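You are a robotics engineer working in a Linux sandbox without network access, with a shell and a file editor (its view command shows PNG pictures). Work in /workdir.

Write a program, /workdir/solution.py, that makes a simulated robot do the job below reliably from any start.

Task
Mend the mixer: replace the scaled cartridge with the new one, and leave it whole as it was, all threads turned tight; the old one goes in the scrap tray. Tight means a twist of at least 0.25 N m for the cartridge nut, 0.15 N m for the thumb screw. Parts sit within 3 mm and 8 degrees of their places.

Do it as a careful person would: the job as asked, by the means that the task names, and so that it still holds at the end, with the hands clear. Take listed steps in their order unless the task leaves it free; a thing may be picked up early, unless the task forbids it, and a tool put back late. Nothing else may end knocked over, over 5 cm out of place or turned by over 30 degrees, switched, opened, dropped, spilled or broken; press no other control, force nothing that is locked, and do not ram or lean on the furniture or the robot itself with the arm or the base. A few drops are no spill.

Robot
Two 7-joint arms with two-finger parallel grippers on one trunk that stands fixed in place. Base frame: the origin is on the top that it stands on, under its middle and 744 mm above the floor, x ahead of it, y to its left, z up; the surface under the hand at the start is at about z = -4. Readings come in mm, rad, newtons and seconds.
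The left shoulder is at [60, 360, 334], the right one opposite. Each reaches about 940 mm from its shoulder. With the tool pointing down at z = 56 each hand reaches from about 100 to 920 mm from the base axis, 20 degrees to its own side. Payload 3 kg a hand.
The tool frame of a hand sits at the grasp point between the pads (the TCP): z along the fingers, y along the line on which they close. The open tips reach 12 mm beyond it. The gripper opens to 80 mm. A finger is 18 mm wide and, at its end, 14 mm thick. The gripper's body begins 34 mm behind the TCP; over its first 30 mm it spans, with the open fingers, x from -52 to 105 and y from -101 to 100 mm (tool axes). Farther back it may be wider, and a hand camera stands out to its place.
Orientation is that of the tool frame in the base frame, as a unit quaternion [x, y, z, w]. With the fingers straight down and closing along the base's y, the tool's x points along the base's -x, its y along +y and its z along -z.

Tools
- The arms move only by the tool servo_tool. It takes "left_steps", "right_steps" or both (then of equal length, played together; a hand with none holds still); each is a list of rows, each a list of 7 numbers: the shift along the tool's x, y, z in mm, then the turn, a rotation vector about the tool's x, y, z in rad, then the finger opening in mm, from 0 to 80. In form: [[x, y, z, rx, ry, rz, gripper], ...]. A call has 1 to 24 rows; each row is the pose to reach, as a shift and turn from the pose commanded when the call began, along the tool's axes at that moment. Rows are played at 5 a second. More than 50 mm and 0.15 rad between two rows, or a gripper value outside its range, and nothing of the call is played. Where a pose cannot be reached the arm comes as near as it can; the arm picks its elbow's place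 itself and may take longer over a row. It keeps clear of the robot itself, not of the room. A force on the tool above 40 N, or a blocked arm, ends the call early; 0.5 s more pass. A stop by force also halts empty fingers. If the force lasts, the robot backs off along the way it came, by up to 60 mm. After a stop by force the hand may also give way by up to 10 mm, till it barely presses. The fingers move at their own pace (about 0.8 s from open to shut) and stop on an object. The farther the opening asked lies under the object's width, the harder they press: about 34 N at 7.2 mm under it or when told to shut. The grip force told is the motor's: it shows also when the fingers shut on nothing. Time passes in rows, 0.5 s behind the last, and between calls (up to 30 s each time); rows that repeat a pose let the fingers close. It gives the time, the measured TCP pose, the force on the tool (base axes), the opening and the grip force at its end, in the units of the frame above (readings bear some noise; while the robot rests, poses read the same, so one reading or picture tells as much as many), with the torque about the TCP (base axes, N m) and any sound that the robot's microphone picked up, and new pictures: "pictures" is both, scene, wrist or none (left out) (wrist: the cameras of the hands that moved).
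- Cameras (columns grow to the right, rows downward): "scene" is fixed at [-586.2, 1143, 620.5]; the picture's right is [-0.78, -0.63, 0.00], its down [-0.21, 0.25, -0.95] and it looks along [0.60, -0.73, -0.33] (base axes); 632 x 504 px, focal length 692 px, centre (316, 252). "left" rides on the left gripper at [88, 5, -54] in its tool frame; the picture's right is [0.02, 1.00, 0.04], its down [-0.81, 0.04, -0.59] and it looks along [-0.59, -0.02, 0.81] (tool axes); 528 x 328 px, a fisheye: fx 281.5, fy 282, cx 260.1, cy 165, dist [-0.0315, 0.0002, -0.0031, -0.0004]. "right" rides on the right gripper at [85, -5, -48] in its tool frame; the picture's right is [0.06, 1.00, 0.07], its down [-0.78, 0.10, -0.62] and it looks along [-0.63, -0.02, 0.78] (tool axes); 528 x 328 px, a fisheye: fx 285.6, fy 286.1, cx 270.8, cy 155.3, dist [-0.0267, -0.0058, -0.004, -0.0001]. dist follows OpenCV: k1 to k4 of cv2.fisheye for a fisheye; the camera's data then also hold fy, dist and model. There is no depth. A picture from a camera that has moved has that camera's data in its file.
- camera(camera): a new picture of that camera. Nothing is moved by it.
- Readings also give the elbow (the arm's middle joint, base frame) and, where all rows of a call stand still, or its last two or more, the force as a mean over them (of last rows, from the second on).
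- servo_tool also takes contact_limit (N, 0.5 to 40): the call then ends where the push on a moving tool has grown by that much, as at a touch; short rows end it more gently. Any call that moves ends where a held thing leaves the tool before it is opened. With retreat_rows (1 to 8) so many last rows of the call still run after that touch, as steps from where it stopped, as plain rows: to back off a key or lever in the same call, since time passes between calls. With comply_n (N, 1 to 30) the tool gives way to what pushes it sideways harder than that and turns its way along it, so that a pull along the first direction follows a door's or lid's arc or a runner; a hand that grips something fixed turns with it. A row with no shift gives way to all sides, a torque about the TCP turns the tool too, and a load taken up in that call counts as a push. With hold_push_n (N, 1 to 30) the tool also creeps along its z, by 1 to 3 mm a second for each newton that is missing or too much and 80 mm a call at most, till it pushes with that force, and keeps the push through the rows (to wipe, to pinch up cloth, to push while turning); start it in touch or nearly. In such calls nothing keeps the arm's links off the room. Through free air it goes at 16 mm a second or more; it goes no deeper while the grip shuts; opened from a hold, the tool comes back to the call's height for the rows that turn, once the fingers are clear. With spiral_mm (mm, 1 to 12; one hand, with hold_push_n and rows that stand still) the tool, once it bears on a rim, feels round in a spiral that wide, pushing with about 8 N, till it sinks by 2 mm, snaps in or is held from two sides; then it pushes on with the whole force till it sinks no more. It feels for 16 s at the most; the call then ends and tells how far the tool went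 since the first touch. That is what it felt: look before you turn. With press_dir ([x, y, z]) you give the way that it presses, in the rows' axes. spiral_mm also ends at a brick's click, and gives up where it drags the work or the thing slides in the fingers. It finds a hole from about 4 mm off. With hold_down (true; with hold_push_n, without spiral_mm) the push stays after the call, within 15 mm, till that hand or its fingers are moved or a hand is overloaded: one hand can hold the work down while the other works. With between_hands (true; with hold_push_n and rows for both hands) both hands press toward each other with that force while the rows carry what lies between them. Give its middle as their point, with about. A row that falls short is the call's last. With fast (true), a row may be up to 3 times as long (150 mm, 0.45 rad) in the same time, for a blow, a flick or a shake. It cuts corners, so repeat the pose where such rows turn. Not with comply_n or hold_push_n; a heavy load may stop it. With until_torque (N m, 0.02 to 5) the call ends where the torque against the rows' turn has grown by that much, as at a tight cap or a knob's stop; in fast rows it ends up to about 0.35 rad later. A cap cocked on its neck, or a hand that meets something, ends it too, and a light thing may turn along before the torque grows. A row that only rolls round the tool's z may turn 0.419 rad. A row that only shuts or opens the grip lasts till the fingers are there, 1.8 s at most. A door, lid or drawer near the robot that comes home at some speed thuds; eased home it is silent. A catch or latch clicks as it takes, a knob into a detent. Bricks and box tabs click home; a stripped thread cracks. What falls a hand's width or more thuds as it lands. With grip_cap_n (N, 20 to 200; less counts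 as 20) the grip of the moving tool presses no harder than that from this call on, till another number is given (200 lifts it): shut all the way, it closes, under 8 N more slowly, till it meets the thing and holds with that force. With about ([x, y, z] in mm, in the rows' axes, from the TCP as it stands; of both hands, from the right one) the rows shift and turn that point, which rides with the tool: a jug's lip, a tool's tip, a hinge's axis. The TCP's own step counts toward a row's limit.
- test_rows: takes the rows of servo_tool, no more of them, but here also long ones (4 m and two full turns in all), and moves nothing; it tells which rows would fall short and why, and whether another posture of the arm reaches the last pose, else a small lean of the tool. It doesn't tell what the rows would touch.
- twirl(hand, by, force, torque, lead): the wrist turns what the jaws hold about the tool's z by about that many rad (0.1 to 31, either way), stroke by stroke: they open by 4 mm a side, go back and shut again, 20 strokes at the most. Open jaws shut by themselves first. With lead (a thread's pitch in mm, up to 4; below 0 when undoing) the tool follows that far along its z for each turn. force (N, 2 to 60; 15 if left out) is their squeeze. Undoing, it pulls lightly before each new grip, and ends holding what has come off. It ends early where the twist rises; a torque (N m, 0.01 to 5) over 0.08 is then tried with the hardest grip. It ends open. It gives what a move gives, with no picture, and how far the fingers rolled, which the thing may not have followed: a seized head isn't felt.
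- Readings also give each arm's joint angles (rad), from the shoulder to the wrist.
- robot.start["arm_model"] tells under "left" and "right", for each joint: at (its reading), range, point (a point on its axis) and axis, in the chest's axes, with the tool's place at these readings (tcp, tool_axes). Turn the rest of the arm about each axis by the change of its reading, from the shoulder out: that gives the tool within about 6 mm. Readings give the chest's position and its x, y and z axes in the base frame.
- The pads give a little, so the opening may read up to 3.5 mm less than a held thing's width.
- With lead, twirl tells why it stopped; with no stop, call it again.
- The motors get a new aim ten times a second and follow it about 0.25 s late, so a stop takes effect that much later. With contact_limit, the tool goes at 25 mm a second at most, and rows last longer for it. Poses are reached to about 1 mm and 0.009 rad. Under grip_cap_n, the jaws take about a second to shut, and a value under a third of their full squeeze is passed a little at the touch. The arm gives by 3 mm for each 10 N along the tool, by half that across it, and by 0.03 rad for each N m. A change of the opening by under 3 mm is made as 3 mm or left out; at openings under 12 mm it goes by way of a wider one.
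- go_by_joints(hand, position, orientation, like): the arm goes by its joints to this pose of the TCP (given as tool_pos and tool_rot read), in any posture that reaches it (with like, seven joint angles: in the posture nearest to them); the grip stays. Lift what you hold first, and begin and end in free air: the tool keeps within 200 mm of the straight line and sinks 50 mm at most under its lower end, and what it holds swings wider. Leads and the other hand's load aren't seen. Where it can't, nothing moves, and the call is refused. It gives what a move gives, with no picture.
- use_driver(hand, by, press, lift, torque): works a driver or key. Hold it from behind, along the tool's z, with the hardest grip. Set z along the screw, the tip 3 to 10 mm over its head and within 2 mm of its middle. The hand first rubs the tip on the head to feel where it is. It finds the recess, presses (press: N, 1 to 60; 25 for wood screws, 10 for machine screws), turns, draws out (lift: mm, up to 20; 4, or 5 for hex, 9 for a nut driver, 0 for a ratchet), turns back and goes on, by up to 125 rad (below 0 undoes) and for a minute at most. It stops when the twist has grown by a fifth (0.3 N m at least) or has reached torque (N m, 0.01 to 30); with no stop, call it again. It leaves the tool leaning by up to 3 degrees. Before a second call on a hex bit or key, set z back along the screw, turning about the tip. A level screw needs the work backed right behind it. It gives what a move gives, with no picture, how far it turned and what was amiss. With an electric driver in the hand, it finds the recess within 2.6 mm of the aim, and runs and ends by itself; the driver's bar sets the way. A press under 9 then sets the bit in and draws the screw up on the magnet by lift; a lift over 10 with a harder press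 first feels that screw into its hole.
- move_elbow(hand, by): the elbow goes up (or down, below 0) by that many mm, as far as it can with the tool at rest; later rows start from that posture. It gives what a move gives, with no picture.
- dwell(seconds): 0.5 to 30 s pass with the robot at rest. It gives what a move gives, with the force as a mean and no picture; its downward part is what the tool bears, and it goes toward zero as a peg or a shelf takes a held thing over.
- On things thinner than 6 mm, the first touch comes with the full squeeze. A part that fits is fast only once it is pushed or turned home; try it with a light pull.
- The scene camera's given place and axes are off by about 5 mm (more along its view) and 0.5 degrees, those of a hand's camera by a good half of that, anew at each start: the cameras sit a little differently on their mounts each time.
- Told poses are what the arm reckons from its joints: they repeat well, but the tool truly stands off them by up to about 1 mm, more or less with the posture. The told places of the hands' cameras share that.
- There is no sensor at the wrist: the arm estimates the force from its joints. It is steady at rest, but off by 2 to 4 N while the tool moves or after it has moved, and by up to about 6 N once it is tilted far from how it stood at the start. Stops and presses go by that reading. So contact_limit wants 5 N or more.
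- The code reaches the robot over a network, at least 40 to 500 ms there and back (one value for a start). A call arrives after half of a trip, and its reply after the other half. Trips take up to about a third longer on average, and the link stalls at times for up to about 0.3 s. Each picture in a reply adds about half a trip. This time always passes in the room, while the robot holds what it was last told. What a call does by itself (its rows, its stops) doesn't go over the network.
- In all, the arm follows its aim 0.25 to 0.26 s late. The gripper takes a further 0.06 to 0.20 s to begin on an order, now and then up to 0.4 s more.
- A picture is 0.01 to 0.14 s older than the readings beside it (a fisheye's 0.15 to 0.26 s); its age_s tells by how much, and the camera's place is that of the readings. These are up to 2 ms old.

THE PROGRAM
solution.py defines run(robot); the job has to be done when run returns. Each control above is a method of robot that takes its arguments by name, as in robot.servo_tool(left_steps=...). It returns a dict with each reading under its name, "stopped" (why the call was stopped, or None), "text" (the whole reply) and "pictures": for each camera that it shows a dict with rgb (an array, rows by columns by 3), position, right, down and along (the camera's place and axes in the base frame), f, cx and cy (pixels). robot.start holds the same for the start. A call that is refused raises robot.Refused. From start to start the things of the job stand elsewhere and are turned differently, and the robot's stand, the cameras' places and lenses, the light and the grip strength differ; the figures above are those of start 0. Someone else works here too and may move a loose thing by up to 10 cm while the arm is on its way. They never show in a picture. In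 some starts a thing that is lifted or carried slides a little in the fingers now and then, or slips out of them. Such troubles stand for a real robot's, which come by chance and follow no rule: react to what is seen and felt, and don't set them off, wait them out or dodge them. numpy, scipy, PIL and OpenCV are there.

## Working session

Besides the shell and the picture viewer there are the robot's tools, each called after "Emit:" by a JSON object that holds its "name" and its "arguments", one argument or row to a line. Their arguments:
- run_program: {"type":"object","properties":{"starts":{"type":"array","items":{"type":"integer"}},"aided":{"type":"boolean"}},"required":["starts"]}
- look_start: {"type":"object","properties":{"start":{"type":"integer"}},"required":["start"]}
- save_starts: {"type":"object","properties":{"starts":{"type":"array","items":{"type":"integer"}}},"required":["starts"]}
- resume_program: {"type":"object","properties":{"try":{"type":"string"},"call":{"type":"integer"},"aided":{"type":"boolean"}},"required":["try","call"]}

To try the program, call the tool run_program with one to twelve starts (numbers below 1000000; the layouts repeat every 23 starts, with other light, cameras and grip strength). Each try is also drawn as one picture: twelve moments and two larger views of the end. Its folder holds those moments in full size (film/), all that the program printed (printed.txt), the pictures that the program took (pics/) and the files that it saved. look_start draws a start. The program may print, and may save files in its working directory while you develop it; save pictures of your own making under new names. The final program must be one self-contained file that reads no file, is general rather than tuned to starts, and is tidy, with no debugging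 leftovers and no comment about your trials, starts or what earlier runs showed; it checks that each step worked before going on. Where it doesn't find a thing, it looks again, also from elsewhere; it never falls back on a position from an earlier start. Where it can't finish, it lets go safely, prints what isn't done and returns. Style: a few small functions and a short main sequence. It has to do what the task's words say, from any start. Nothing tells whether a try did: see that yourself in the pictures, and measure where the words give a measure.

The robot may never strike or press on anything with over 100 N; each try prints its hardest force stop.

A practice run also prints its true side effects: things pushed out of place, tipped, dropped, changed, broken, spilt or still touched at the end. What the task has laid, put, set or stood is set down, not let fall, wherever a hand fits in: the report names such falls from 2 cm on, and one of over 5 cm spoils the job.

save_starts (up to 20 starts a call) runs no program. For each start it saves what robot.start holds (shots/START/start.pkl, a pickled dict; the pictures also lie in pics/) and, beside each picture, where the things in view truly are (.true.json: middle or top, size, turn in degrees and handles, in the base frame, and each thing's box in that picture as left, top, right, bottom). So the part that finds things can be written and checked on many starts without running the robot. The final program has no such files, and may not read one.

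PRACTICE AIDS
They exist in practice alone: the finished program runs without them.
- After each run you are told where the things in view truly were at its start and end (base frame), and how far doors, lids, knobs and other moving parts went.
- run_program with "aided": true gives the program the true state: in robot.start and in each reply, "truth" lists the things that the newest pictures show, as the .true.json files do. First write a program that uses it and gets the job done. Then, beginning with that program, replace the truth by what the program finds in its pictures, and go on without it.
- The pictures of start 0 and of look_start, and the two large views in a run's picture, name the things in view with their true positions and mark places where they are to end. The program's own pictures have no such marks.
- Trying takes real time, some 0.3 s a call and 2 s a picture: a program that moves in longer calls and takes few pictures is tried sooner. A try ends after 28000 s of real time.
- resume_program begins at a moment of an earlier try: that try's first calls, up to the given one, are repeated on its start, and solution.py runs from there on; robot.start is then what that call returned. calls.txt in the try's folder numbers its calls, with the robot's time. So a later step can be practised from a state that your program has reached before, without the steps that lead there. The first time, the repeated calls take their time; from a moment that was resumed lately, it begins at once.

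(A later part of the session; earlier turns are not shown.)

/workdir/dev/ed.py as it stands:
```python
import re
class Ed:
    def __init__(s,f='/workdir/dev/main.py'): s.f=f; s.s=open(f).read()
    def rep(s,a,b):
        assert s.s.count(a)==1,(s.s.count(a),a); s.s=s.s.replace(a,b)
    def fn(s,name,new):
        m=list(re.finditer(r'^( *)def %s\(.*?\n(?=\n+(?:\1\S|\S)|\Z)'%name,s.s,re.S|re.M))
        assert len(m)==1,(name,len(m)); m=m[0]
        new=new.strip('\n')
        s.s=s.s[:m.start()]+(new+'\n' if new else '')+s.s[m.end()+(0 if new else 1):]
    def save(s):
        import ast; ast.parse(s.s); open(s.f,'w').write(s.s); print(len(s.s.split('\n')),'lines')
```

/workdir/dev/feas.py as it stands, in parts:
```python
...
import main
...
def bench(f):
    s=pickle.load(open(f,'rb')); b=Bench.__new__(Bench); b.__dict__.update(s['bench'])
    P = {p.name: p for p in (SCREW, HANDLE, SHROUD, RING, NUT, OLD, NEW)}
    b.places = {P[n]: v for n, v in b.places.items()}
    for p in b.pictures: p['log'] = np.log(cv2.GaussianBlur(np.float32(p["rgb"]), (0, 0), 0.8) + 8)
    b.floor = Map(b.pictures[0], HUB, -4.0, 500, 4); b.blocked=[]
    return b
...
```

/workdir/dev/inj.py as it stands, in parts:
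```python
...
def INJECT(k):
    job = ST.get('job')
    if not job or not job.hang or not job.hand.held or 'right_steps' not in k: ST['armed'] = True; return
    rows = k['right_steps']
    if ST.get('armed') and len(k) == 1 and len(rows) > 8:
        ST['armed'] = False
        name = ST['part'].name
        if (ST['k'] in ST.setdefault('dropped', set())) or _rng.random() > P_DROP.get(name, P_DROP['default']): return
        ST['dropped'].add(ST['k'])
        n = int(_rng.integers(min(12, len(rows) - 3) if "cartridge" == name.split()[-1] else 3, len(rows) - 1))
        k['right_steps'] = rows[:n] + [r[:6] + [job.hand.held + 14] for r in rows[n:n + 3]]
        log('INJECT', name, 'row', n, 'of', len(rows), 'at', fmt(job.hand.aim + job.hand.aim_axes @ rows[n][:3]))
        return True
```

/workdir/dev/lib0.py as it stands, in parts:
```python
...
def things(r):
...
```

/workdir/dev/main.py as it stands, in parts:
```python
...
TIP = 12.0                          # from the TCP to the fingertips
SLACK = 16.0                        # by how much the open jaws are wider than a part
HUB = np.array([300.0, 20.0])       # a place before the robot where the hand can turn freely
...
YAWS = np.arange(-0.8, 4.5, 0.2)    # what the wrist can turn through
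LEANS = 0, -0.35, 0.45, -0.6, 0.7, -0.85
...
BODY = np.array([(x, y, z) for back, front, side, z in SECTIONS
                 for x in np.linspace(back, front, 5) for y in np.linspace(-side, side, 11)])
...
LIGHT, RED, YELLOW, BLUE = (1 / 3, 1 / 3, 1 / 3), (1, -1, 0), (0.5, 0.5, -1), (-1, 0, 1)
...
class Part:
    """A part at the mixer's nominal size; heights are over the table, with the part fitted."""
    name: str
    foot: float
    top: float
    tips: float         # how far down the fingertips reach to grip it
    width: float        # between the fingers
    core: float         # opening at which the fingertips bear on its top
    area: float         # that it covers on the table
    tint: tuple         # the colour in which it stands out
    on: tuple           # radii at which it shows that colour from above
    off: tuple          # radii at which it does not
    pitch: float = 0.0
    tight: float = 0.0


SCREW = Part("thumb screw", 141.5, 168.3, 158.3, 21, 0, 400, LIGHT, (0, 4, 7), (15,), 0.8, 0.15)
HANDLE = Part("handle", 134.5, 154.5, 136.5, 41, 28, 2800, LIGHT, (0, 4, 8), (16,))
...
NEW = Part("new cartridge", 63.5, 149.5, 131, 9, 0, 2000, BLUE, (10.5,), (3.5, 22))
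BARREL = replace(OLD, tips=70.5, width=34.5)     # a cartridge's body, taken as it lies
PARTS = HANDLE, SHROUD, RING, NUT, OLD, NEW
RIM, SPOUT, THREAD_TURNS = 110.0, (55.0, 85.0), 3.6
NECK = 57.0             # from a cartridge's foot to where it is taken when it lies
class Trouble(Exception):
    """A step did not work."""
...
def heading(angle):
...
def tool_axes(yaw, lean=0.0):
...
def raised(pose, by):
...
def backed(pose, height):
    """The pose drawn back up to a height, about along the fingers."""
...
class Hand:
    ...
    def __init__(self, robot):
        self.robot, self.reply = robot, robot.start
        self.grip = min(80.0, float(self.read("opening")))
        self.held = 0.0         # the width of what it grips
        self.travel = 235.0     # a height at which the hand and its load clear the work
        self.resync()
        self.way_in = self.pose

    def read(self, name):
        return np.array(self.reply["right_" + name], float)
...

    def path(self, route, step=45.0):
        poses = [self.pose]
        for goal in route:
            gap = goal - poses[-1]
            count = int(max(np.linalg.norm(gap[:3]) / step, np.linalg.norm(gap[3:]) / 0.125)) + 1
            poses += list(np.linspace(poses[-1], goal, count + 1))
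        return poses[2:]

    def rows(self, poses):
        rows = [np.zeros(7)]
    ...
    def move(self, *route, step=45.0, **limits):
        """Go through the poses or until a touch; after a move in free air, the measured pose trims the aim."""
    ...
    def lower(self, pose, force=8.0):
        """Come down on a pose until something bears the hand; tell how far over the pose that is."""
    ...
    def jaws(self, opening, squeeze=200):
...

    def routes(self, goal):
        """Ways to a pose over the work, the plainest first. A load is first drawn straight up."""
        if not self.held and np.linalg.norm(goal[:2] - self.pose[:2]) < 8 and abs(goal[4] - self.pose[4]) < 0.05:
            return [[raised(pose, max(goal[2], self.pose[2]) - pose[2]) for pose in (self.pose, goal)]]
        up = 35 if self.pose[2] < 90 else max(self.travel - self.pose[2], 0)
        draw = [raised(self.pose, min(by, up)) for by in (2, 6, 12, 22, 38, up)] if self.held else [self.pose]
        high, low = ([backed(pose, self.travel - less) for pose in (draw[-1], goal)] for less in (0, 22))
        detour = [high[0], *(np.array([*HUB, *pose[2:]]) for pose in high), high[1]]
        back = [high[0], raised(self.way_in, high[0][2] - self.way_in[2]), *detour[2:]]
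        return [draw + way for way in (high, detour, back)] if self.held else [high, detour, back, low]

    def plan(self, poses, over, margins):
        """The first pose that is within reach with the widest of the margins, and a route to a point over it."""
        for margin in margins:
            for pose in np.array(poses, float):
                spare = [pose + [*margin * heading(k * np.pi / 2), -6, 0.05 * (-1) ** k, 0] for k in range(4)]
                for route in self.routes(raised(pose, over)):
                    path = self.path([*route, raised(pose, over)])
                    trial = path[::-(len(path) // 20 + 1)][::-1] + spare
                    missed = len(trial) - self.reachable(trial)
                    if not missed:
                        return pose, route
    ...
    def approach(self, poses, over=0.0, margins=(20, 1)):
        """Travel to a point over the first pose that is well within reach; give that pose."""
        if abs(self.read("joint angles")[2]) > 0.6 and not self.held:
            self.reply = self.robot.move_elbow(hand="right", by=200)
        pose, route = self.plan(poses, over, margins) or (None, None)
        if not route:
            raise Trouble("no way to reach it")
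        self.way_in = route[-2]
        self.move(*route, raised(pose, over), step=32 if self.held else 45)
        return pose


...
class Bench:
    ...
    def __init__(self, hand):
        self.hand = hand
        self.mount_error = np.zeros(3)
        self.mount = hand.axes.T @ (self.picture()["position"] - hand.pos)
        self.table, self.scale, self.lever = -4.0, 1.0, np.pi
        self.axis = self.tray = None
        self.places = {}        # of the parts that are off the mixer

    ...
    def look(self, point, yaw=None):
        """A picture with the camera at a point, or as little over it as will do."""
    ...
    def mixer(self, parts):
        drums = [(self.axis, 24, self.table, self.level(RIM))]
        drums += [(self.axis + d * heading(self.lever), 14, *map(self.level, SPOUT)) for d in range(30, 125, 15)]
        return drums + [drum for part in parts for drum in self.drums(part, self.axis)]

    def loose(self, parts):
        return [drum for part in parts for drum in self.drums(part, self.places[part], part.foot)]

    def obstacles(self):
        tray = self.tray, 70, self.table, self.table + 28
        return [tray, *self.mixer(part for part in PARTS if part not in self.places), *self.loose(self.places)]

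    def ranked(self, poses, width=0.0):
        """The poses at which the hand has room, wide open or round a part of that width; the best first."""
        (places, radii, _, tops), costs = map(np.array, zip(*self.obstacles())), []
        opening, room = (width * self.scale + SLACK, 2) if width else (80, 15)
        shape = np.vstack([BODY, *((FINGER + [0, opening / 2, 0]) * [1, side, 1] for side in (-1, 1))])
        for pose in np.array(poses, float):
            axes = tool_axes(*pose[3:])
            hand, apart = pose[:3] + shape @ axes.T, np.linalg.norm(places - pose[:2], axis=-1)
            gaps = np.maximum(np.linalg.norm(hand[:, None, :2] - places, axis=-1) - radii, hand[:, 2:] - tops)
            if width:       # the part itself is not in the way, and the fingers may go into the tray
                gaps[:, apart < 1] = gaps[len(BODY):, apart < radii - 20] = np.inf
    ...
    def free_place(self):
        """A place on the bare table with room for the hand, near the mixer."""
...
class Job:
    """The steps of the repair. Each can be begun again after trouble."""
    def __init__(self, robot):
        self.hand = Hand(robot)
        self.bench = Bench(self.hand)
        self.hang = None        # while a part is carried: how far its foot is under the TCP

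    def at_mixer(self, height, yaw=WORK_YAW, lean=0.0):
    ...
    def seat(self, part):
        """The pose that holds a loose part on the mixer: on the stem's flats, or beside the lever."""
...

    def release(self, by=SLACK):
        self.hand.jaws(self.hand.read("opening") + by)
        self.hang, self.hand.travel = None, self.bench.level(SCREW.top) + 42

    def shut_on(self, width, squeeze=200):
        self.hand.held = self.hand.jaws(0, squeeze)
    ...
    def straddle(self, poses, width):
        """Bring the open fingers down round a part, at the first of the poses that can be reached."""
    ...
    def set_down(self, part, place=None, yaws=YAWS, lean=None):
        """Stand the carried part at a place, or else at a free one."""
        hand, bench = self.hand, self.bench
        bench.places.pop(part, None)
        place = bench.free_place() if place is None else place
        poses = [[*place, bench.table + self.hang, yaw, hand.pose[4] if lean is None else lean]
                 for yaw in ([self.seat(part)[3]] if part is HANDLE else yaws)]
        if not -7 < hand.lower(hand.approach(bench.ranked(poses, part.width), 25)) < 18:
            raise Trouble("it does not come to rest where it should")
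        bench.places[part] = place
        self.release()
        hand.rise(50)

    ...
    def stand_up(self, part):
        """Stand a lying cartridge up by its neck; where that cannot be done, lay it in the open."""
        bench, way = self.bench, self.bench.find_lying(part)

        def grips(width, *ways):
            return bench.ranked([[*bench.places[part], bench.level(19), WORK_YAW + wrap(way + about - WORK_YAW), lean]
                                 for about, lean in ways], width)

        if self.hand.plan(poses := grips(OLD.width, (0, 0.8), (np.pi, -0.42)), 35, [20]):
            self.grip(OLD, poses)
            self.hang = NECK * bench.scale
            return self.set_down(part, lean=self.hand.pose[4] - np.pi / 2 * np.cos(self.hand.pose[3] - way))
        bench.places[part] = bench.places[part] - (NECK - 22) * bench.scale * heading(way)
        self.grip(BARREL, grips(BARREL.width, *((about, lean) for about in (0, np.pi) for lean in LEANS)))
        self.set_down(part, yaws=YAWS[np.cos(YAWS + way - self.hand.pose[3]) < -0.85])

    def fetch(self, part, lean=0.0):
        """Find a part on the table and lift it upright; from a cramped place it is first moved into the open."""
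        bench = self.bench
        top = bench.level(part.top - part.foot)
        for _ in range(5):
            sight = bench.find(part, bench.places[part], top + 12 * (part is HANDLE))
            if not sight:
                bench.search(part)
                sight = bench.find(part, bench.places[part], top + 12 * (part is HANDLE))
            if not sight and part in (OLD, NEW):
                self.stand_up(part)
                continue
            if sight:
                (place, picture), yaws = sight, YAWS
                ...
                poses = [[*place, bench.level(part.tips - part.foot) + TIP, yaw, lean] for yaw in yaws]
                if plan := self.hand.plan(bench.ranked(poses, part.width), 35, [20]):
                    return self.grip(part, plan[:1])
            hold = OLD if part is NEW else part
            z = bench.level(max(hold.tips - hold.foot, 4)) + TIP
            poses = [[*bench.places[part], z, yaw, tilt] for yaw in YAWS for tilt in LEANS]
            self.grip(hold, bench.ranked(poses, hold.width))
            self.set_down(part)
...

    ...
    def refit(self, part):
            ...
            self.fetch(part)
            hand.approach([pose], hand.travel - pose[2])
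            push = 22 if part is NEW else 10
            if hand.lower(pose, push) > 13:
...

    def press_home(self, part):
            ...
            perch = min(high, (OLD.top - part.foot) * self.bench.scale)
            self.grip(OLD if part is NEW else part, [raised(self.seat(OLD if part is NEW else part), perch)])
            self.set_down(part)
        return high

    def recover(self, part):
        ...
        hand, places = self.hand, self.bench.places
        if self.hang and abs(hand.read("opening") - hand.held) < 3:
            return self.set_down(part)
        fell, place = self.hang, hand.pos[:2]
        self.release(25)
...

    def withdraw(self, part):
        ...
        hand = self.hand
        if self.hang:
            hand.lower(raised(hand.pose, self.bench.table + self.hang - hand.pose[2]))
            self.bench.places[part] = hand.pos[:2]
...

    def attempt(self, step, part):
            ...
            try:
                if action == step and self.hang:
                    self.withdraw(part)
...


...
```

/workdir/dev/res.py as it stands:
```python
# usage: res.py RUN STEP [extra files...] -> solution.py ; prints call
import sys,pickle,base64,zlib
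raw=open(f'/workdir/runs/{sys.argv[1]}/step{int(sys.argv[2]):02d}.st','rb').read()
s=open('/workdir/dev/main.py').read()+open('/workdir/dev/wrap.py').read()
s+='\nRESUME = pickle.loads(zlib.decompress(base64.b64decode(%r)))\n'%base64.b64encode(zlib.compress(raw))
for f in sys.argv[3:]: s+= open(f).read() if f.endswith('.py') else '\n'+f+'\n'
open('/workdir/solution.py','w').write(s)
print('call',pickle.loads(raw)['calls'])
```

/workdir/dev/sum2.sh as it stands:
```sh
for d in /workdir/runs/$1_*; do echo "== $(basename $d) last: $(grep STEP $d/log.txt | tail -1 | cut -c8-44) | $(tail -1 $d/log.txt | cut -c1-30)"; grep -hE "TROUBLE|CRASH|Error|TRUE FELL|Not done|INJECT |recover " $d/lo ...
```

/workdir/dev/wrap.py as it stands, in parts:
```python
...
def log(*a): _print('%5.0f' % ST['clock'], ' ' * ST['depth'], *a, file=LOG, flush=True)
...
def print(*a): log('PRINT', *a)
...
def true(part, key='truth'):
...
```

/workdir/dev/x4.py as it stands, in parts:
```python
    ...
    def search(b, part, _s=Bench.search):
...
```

View /workdir/dev/m.png

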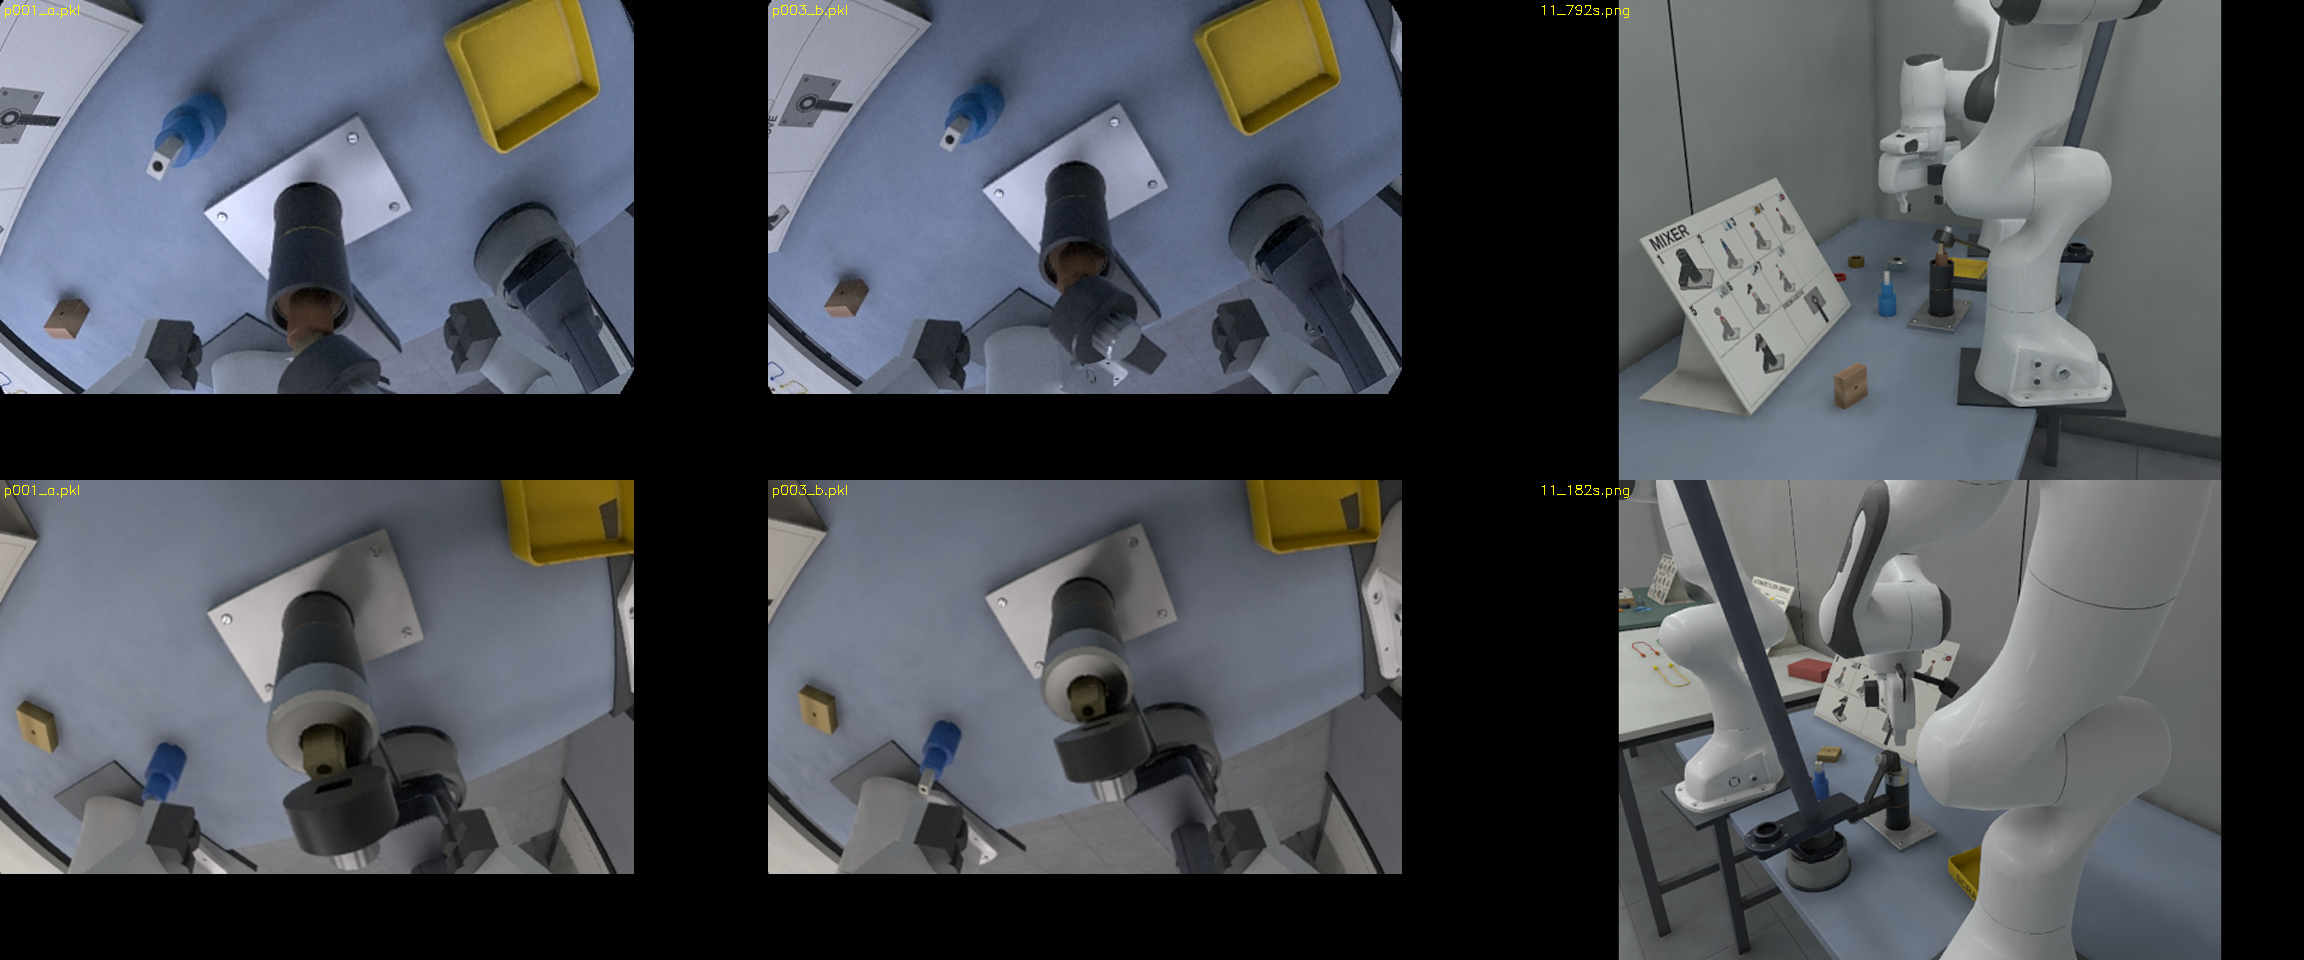

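```bash
cd /workdir && cp dev/main.py dev/main_v5.py && python3 - <<'E'
import sys; sys.path.insert(0,'/workdir/dev')
from ed import Ed
e=Ed()
e.rep('''    area: float         # that it covers on the table
''','''    shape: tuple        # from the foot up: the heights at which its radius changes, with that radius
''')
a=e.s.index('SCREW = Part('); b=e.s.index('BARREL = ')
e.s=e.s[:a]+'''CARTRIDGE = (39, 17.5), (65, 11.5), (86, 9)
SCREW = Part("thumb screw", 141.5, 168.3, 158.3, 21, 0, ((27, 11),), LIGHT, (0, 4, 7), (15,), 0.8, 0.15)
HANDLE = Part("handle", 134.5, 154.5, 136.5, 41, 28, ((20, 21), (34, 11)), LIGHT, (0, 4, 8), (16,))
SHROUD = Part("shroud", 110, 134.3, 116.7, 46.5, 24, ((20, 23), (24, 19)), LIGHT, (14,), (8,))
RING = Part("limiter ring", 121, 130, 122.2, 32, 26, ((9, 16),), RED, (14,), (5, 22))
NUT = Part("cartridge nut", 102, 121, 113, 37, 28, ((19, 18.5),), YELLOW, (15,), (3, 25), 1.5, 0.25)
OLD = Part("scaled cartridge", 63.5, 149.5, 114, 22.5, 0, CARTRIDGE, RED, (10.5,), (20,))
NEW = Part("new cartridge", 63.5, 149.5, 131, 9, 0, CARTRIDGE, BLUE, (10.5,), (3.5, 22))
'''+e.s[b:]
e.rep('''        self.held = 0.0         # the width of what it grips
        self.travel = 235.0     # a height at which the hand and its load clear the work
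''','''        self.held = 0.0         # the width of what it grips
        self.load = None        # the part that it carries
        self.hang = 0.0         # how far that part reaches under the TCP
        self.travel = 235.0     # a height at which the empty hand clears the work
        self.headroom = None    # gives the least height at which it clears the work with its load
''')
e.fn('path','''
    def path(self, route, step=45.0):
        poses = [self.pose]
        for goal in route:
            gap = goal - poses[-1]
            count = int(max(np.linalg.norm(gap[:3]) / step, np.linalg.norm(gap[3:]) / 0.125)) + 1
            poses += list(np.linspace(poses[-1], goal, count + 1)[1:])
        return poses[1:]
''')
e.fn('routes','''
    def routes(self, goal):
        """Ways to a pose, the plainest first: high over the work, or with a load as low as there is room."""
        near = np.linalg.norm(goal[:2] - self.pose[:2]) < 8 and abs(goal[4] - self.pose[4]) < 0.05
        height = max(goal[2], self.pose[2]) if near else self.travel
        high, low = ([backed(pose, height - less) for pose in (self.pose, goal)] for less in (0, 22))
        hub = [np.array([*HUB, *pose[2:]]) for pose in high]
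        detours = [[], hub, [raised(self.way_in, high[0][2] - self.way_in[2]), hub[1]]]
        if self.load:
            halfway = np.array([*(self.pose + goal)[:3] / 2, *max(self.pose, goal, key=self.headroom)[3:]])
            return (self.skim([*way, goal]) for way in [[halfway], *detours])
        ways = [high] if near else [*([high[0], *way, high[1]] for way in detours), low]
        return [np.repeat(way, 2, 0) for way in ways]

    def skim(self, way):
        """A route that draws the load gently up and takes it along a way just clear of things."""
        level = self.path([raised(pose, self.pose[2] - pose[2]) for pose in (self.pose, *way)], 36)
        poses = [raised(pose, self.headroom(pose) - pose[2]) for pose in level]
        draw = [raised(self.pose, by) for by in (1, 3, 7, 14, 26, 44) if by < poses[0][2] - self.pose[2] - 6]
        return [*draw, *poses, poses[-1]]
''')
e.rep('''        if not route:
            raise Trouble("no way to reach it")
        self.way_in = route[-2]
        self.move(*route, raised(pose, over), step=32 if self.held else 45)
''','''        if route is None:
            raise Trouble("no way to reach it")
        self.way_in = route[-3]
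        self.move(*route, raised(pose, over))
''')
e.rep('''        self.hand = hand
        self.mount_error''','''        self.hand, hand.headroom = hand, self.headroom
        self.mount_error''')
e.fn('drums','''
    def drums(self, part, place, foot):
        """A part as upright drums: place, radius, foot, top."""
        drums = [(place, radius, 0, top) for top, radius in part.shape]
        if part is HANDLE:
            drums += [(place + d * heading(self.lever), 11, 11, 20) for d in range(15, 95, 15)]
        return [(at, radius * self.scale, self.level(foot + low), self.level(foot + top)) for at, radius, low, top in drums]
''')
e.rep("self.drums(part, self.axis)]","self.drums(part, self.axis, part.foot)]")
e.rep("self.drums(part, self.places[part], part.foot)]","self.drums(part, self.places[part], 0)]")
e.fn('obstacles','''
    def obstacles(self):
        parts, tray = set(PARTS) - {self.hand.load}, (self.tray, 70, self.table, self.table + 28)
        return [tray, *self.mixer(parts - set(self.places)), *self.loose(parts & set(self.places))]

    def headroom(self, pose):
        """The least height of a pose at which the hand and its load pass clear of the known things."""
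        (places, radii, _, tops), hang = map(np.array, zip(*self.obstacles())), self.hand.hang
        load = [[*d * heading(self.lever), -hang] for d in range(0, 80 if self.hand.load is HANDLE else 1, 25)]
        points = np.vstack([BODY @ tool_axes(*pose[3:]).T, load])
        aside = np.linalg.norm(pose[:2] + points[:, None, :2] - places, axis=-1) - radii - 20
        aside[len(BODY):] -= 30
        return max((tops + 14 - points[:, 2:] - 2.5 * aside.clip(0)).max(), self.table + hang + 25)
''')
e.rep('''        self.hang = None        # while a part is carried: how far its foot is under the TCP
''','')
e.fn('release','''
    def release(self, by=SLACK):
        self.hand.jaws(self.hand.read("opening") + by)
        self.hand.load = None
''')
e.fn('grip','''
    def grip(self, part, poses, hold=None):
        """Take a part at the first of the poses that can be reached, by its own hold or by another."""
        hold = hold or part
        self.straddle(poses, hold.width)
        self.shut_on(hold.width, 28 if part in (SHROUD, RING) else 200)
        self.hand.load, self.hand.hang = part, (hold.tips - hold.foot) * self.bench.scale + TIP
''')
e.rep('''        bench.places.pop(part, None)
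        place = bench.free_place()''','''        place = bench.free_place()''')
e.rep("bench.table + self.hang, yaw","bench.table + hand.hang, yaw")
e.rep("bench.ranked(poses, part.width), 25)) < 18","bench.ranked(poses, part.width), 15)) < 14")
e.rep('''            self.grip(OLD, poses)
            self.hang = NECK''','''            self.grip(part, poses, OLD)
            self.hand.hang = NECK''')
e.rep("self.grip(BARREL, grips(BARREL.width, *((about, lean) for about in (0, np.pi) for lean in LEANS)))","self.grip(part, grips(BARREL.width, *((about, lean) for about in (0, np.pi) for lean in LEANS)), BARREL)")
e.rep("self.grip(hold, bench.ranked(poses, hold.width))","self.grip(part, bench.ranked(poses, hold.width), hold)")
e.rep("part.width), 35, [20]):\n                    return","part.width), 35, [20, 6]):\n                    return")
e.rep("            hand.approach([pose], hand.travel - pose[2])\n","            hand.approach([pose], self.bench.level(RIM if part is NEW else NEW.top) + hand.hang + 6 - pose[2])\n")
e.rep('''            self.grip(OLD if part is NEW else part, [raised(self.seat(OLD if part is NEW else part), perch)])
''','''            hold = OLD if part is NEW else part
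            self.grip(part, [raised(self.seat(hold), perch)], hold)
''')
e.rep("if self.hang and abs(","if hand.load and abs(")
e.rep("fell, place = self.hang,","fell, place = hand.load,")
e.rep('''        if self.hang:
            hand.lower(raised(hand.pose, self.bench.table + self.hang''','''        if hand.load:
            hand.lower(raised(hand.pose, self.bench.table + hand.hang''')
e.rep("if action == step and self.hang:","if action == step and self.hand.load:")
e.save()
E
grep -n "self.hang" dev/main.py; sed -i 's/not job.hang/not job.hand.load/' dev/inj.py
sed -i 's/b.blocked=\[\]/b.hand=h=Hand.__new__(Hand); h.load=None; h.headroom=b.headroom; h.travel=b.level(168)+42/' dev/feas.py
cat > dev/rt.py <<'E'
from feas import *
np.set_printoptions(precision=1,suppress=True)
b=bench('/workdir/runs/047_start219/step03.st'); h=b.hand
h.load=HANDLE; h.hang=14; h.pose=np.array([*b.axis,b.level(136.5)+12,2.4,0]); h.way_in=h.pose
g=np.array([*b.free_place(),b.table+14+15,2.4,0]); print(b.axis,b.places,b.tray)
for r in h.routes(g): print(np.array(h.path([*r,g]))); break
E
cd dev; python3 rt.py | cut -c1-150 | tail -24
```

```text
806 lines
100:        self.hang = 0.0         # how far that part reaches under the TCP
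[202.7 115.8] {Part(name='new cartridge', foot=63.5, top=149.5, tips=131, width=9, core=0, shape=((39, 17.5), (65, 11.5), (86, 9)), tint=(-1, 0, 1), o
[[202.7 115.8 154.4   2.4   0. ]
 [202.7 115.8 156.4   2.4   0. ]
 [202.7 115.8 160.4   2.4   0. ]
 [202.7 115.8 167.4   2.4   0. ]
 [202.7 115.8 183.3   2.4   0. ]
 [220.9  94.3 183.3   2.4   0. ]
 [239.   72.8 183.3   2.4   0. ]
 [257.2  51.4 183.3   2.4   0. ]
 [275.4  29.9 166.8   2.4   0. ]
 [284.4  19.2 143.3   2.4   0. ]
 [293.5   8.4 119.9   2.4   0. ]
 [302.6  -2.3  88.1   2.4   0. ]
 [311.7 -13.1  56.4   2.4   0. ]
 [329.8 -34.5  34.6   2.4   0. ]
 [348.  -56.   34.6   2.4   0. ]
 [348.  -56.   34.6   2.4   0. ]
 [348.  -56.   24.6   2.4   0. ]]
```

```bash
cd /workdir && sed -i 's/for pose in (self.pose, \*way)\], 36)/for pose in (self.pose, *way)])/' dev/main.py && cat dev/main.py dev/wrap.py > solution.py && echo "def tell(*a): pass" >> solution.py
```

```text
(no output)
```

Emit:
{"name": "run_program", "arguments": {
  "starts": [207,211,223,228],
  "aided": true
}}

```text
start 207: the program ran to its end; ended at 895 s after 544 calls; force stops 2, the hardest at 43 N; side effects: none; picture: runs/052_start207/film.png
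truly, at the start (base frame, mm): new cartridge middle [28.0, 95.0, 38.0], turned 131.0 degrees; mixer handle middle [108.0, 166.0, 138.0], turned -93.0 degrees; tap shroud middle [140.0, 164.0, 115.0], turned -93.0 degrees; thumb screw middle [140.0, 164.0, 147.0], turned -93.0 degrees; scrap top [162.0, -64.0, 0.0], turned -108.0 degrees; leaflet middle [363.0, 435.0, 120.0], turned -81.0 degrees
truly, at the end (base frame, mm): new cartridge middle [140.0, 165.0, 100.0], turned -93.0 degrees; mixer handle middle [107.0, 166.0, 138.0], turned -94.0 degrees; tap shroud middle [141.0, 164.0, 116.0], turned -94.0 degrees; thumb screw middle [140.0, 164.0, 147.0], turned 1.0 degrees; scaled cartridge middle [163.0, -66.0, 42.0], turned -36.0 degrees; scrap top [162.0, -64.0, 0.0], turned -108.0 degrees; scrap tray middle [162.0, -64.0, 12.0], turned -108.0 degrees

start 211: the program ran to its end; ended at 992 s after 734 calls; force stops 0; side effects: none; picture: runs/052_start211/film.png
truly, at the start (base frame, mm): new cartridge middle [210.0, 326.0, 35.0], turned -53.0 degrees; mixer handle middle [115.0, 209.0, 139.0], turned -85.0 degrees; tap shroud middle [149.0, 212.0, 116.0], turned -85.0 degrees; thumb screw middle [149.0, 212.0, 150.0], turned 82.0 degrees; scrap top [188.0, 10.0, -5.0], turned -92.0 degrees; leaflet middle [433.0, 516.0, 123.0], turned -78.0 degrees
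truly, at the end (base frame, mm): new cartridge middle [149.0, 213.0, 100.0], turned 95.0 degrees; mixer handle middle [114.0, 210.0, 140.0], turned -85.0 degrees; tap shroud middle [149.0, 212.0, 117.0], turned -84.0 degrees; thumb screw middle [149.0, 212.0, 149.0], turned 80.0 degrees; scaled cartridge middle [186.0, 12.0, 39.0], turned -107.0 degrees; scrap top [188.0, 10.0, -5.0], turned -92.0 degrees; scrap tray middle [188.0, 10.0, 7.0], turned -92.0 degrees

start 223: the program ran to its end; ended at 905 s after 473 calls; force stops 0; side effects: none; picture: runs/052_start223/film.png
truly, at the start (base frame, mm): new cartridge middle [96.0, 155.0, 37.0], turned 40.0 degrees; mixer handle middle [142.0, 102.0, 146.0], turned -104.0 degrees; tap shroud middle [177.0, 93.0, 122.0], turned -104.0 degrees; thumb screw middle [177.0, 93.0, 159.0], turned -84.0 degrees; scrap top [126.0, -152.0, -5.0], turned -124.0 degrees; leaflet middle [524.0, 403.0, 121.0], turned -108.0 degrees
truly, at the end (base frame, mm): new cartridge middle [178.0, 94.0, 106.0], turned 75.0 degrees; mixer handle middle [142.0, 103.0, 148.0], turned -105.0 degrees; tap shroud middle [177.0, 93.0, 123.0], turned -101.0 degrees; thumb screw middle [177.0, 93.0, 158.0], turned -108.0 degrees; scaled cartridge middle [126.0, -154.0, 41.0], turned -36.0 degrees; scrap tray middle [126.0, -152.0, 5.0], turned -124.0 degrees

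start 228: the program ran to its end; ended at 894 s after 569 calls; force stops 1, the hardest at 40 N; side effects: none; picture: runs/052_start228/film.png
truly, at the start (base frame, mm): new cartridge middle [194.0, 188.0, 34.0], turned 58.0 degrees; mixer handle middle [100.0, 149.0, 130.0], turned -86.0 degrees; tap shroud middle [131.0, 151.0, 108.0], turned -86.0 degrees; thumb screw middle [131.0, 151.0, 138.0], turned -86.0 degrees; scrap top [174.0, -83.0, -2.0], turned -83.0 degrees; leaflet middle [320.0, 477.0, 127.0], turned -89.0 degrees; screw rest middle [164.0, 462.0, 3.0], turned -43.0 degrees
truly, at the end (base frame, mm): new cartridge middle [132.0, 151.0, 94.0], turned -85.0 degrees; mixer handle middle [100.0, 149.0, 130.0], turned -85.0 degrees; tap shroud middle [131.0, 151.0, 109.0], turned -80.0 degrees; thumb screw middle [131.0, 151.0, 138.0], turned 67.0 degrees; scaled cartridge middle [174.0, -81.0, 38.0], turned -17.0 degrees; scrap top [174.0, -83.0, -2.0], turned -83.0 degrees; scrap tray middle [174.0, -83.0, 9.0], turned -83.0 degrees
```

```bash
cd /workdir && bash dev/sum2.sh 052; grep -h "tests" runs/052*/log.txt | awk '$NF>12' | cut -c1-100 | head
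```

```text
== 052_start207 last: STEP 16 scrap scaled cartridge call 5 |   894  END
== 052_start211 last: STEP 16 scrap scaled cartridge call 7 |   992  END
== 052_start223 last: STEP 16 scrap scaled cartridge call 4 |   904  END
== 052_start228 last: STEP 16 scrap scaled cartridge call 5 |   893  END
 374 approach SLIP [166.1 170.5 184.9 1.00 -0.01] open 0.0  <new cartridge>
 410  = new cartridge [327.0, 195.0, 10.0] yaw 34.0 tilt 90 [-12.0, 32.0]
  422      approach -> [27.6 94.6 57.6 0.60 0.00] tests 18
  468      approach -> [210.0 325.1 54.6 2.80 -0.60] tests 128
```

```bash
cd /workdir && cat > dev/x6.py <<'E'

def tipx(job, _):
    hand, b = job.hand, job.bench
    for part in (NUT, SHROUD):
        ST['part'] = part
        L, R = part.top - part.foot, part.width / 2
        for k in range(4):
            ST['tag'] = 'tip%d%s' % (k, part.name[-3:])
            b.look((*b.places[part], b.table + 230)); t = true(part); log('STATE', k, part.name, t['centre'], t['tilt'], 'p%d' % ST['n'])
            b.places[part] = place = np.array(t['centre'][:2])
            b.look((*place, b.table + 160))
            if k == 1 and part is SHROUD:
                try: b.search(part)
                except Trouble: pass
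                b.places[part] = place
            if k % 2 == 0:
                for depth in (3, 6, 15):
                    job.straddle([[*place, b.level(L - depth) + TIP, 2.0, 0]], part.width) if depth == 3 else hand.move(np.array([*place, b.level(L - depth) + TIP, 2.0, 0]), step=4)
                    log('WIDTH', depth, hand.jaws(0, 28) / b.scale); job.release(12)
            hold = replace(part, tips=part.foot + R - 11)
            job.grip(part, b.ranked([[*place, b.level(21), y, 0.92] for y in YAWS], part.width), hold)
            job.set_down(part, place, [hand.pose[3]], -0.42 if part is NUT else -0.46)
tipx.__name__ = 'scrap'
Job.scrap = tipx
def tell(*a): pass
E
python3 dev/res.py 052_start223 8 dev/x6.py LAST=8
```

```text
call 195
```

Emit:
{"name": "resume_program", "arguments": {
  "try": "052_start223",
  "call": 195,
  "aided": true
}}

```text
start 223: the program ran to its end; ended at 647 s after 166 calls; force stops 0; side effects: none; picture: runs/053_start223/film.png
truly, at the start (base frame, mm): new cartridge middle [96.0, 155.0, 37.0], turned 40.0 degrees; mixer handle middle [142.0, 102.0, 146.0], turned -104.0 degrees; tap shroud middle [177.0, 93.0, 122.0], turned -104.0 degrees; thumb screw middle [177.0, 93.0, 159.0], turned -84.0 degrees; scrap top [126.0, -152.0, -5.0], turned -124.0 degrees; leaflet middle [524.0, 403.0, 121.0], turned -108.0 degrees
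truly, at the end (base frame, mm): new cartridge middle [96.0, 155.0, 37.0], turned 40.0 degrees; limiter ring middle [436.0, -44.0, -4.0], turned -99.0 degrees; mixer handle middle [333.0, 47.0, 2.0], turned -106.0 degrees; cartridge nut middle [317.0, -156.0, 11.0], turned 16.0 degrees; tap shroud middle [333.0, -62.0, 4.0], turned -104.0 degrees; thumb screw middle [368.0, 37.0, 11.0], turned 12.0 degrees; scaled cartridge middle [177.0, 93.0, 106.0], turned -104.0 degrees; scrap tray middle [126.0, -152.0, 5.0], turned -124.0 degrees
```

```bash
cd /workdir && cut -c1-170 runs/053*/log.txt | head -50;  python3 dev/mont.py 4 1.8 c=150,50,390,250 $(ls runs/053*/p*tip*.pkl | awk 'NR%2==0' | head -8)
```

```text
    0  STEP 8 scrap scaled cartridge call 196
  358   ELBOW [-3.3, -207.2, 616.1] [-0.658, -0.45, 1.648, 2.618, 0.175, 0.906, -0.826]
  360  STATE 0 cartridge nut [317.0, -168.0, 1.0] 0 p1
  364   ELBOW [44.0, -167.2, 596.9] [-1.119, -0.464, 2.131, 2.604, 0.164, 0.714, -0.763]
  369    ELBOW [138.0, -229.2, 622.9] [-1.953, -0.234, 2.857, 2.595, -0.37, 0.747, -0.37]
  379  WIDTH 3 36.699779735682824
  383  WIDTH 6 36.699779735682824
  388  WIDTH 15 36.88513215859031
  413   lower -> 4.01 
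  426  STATE 1 cartridge nut [312.0, -156.0, 11.0] 90 p3
  446    TROUBLE in shut_on the fingers did not find the part [312.0 -156.0 14.0 2.00 0.92] open 43.9 call 247 
  446  PRINT scrap scaled cartridge: the fingers did not find the part
  446  recover scaled cartridge
  455  STATE 0 cartridge nut [315.0, -156.0, 11.0] 90 p5
  474  WIDTH 3 40.49950440528635
  478  WIDTH 6 40.68485682819384
  484  WIDTH 15 41.14823788546256
  497    TROUBLE in shut_on the fingers did not find the part [315.0 -156.0 14.0 2.00 0.92] open 43.7 call 276 
  497  PRINT scrap scaled cartridge: the fingers did not find the part
  497  recover scaled cartridge
  506  STATE 0 cartridge nut [315.0, -159.0, 11.0] 90 p7
  525  WIDTH 3 40.49950440528635
  530  WIDTH 6 40.68485682819384
  535  WIDTH 15 41.14823788546256
  548    TROUBLE in shut_on the fingers did not find the part [315.0 -159.0 14.0 2.00 0.92] open 43.7 call 305 
  548  PRINT scrap scaled cartridge: the fingers did not find the part
  548  recover scaled cartridge
  557  STATE 0 cartridge nut [309.0, -158.0, 11.0] 90 p9
  576  WIDTH 3 40.49950440528635
  581  WIDTH 6 40.49950440528635
  586  WIDTH 15 40.22147577092511
  600    TROUBLE in shut_on the fingers did not find the part [309.0 -158.0 14.0 2.00 0.92] open 43.2 call 334 
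  600  PRINT scrap scaled cartridge: the fingers did not find the part
  600  recover scaled cartridge
  608  STATE 0 cartridge nut [317.0, -155.0, 11.0] 90 p11
  623  WIDTH 3 39.572742290748906
  628  WIDTH 6 39.10936123348018
  633  WIDTH 15 38.92400881057269
  645    TROUBLE in shut_on the fingers did not find the part [317.0 -155.0 14.0 2.20 0.92] open 43.7 call 360 
  645  PRINT scrap scaled cartridge: the fingers did not find the part
  645  recover scaled cartridge
  646  PRINT Not done: scrap scaled cartridge, refit new cartridge, refit cartridge nut, tighten cartridge nut, refit limiter ring, refit shroud, refit handle, tighten th
  646  END
```

View /workdir/dev/m.png

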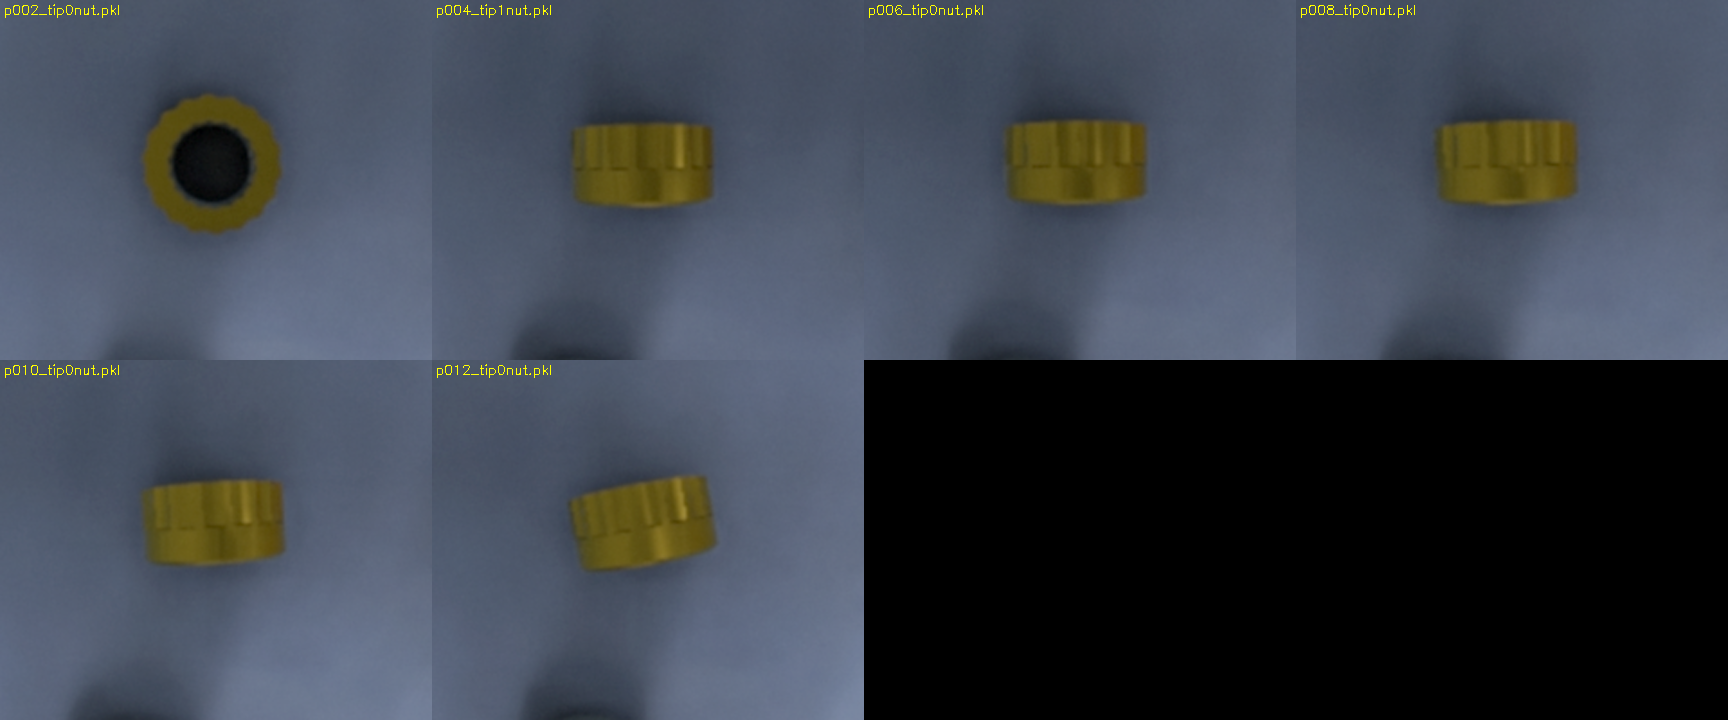

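```bash
cd /workdir && sed -i 's/for y in YAWS\], part.width), hold)/for y in (YAWS if k == 0 else [yaw])], part.width), hold); yaw = hand.pose[3]; log("YAW", yaw)/' dev/x6.py && cat >> dev/x6.py <<'E'
def boom(*a): raise KeyError
Job.recover = boom
E
python3 dev/res.py 052_start223 8 dev/x6.py LAST=8
```

```text
call 195
```

Emit:
{"name": "resume_program", "arguments": {
  "try": "052_start223",
  "call": 195,
  "aided": true
}}

```text
start 223: the program ran to its end; ended at 440 s after 50 calls; force stops 0; side effects: none; picture: runs/054_start223/film.png
truly, at the start (base frame, mm): new cartridge middle [96.0, 155.0, 37.0], turned 40.0 degrees; mixer handle middle [142.0, 102.0, 146.0], turned -104.0 degrees; tap shroud middle [177.0, 93.0, 122.0], turned -104.0 degrees; thumb screw middle [177.0, 93.0, 159.0], turned -84.0 degrees; scrap top [126.0, -152.0, -5.0], turned -124.0 degrees; leaflet middle [524.0, 403.0, 121.0], turned -108.0 degrees
truly, at the end (base frame, mm): new cartridge middle [96.0, 155.0, 37.0], turned 40.0 degrees; limiter ring middle [436.0, -44.0, -4.0], turned -99.0 degrees; mixer handle middle [333.0, 47.0, 2.0], turned -106.0 degrees; cartridge nut middle [314.0, -156.0, 11.0], turned 2.0 degrees; tap shroud middle [333.0, -62.0, 4.0], turned -105.0 degrees; thumb screw middle [368.0, 37.0, 11.0], turned 12.0 degrees; scaled cartridge middle [177.0, 93.0, 106.0], turned -104.0 degrees; scrap top [126.0, -152.0, -5.0], turned -124.0 degrees; scrap tray middle [126.0, -152.0, 5.0], turned -124.0 degrees
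```

```bash
cd /workdir && grep -vE "ELBOW|File|\^|^    [a-z]" runs/054*/log.txt | cut -c1-130 | head -44;  python3 dev/mont.py 4 1.8 c=150,50,390,250 $(ls runs/054*/p*tip*.pkl | awk 'NR%2==0' | head -8)
```

```text
    0  STEP 8 scrap scaled cartridge call 196
  360  STATE 0 cartridge nut [317.0, -168.0, 1.0] 0 p1
  379  WIDTH 3 36.699779735682824
  383  WIDTH 6 36.699779735682824
  388  WIDTH 15 36.88513215859031
  403  YAW 1.6017571390661225
  412   lower -> 5.61 
  427  approach -> [310.3 -110.5 134.0 1.60 0.50] tests 2
  428  STATE 1 cartridge nut [314.0, -156.0, 11.0] 90 p3
  440     TROUBLE in approach no way to reach it [307.3 -98.5 64.0 1.60 0.50] open 55.7 call 245 
  440  PRINT scrap scaled cartridge: no way to reach it
  440  CRASH Traceback (most recent call last):
KeyError
```

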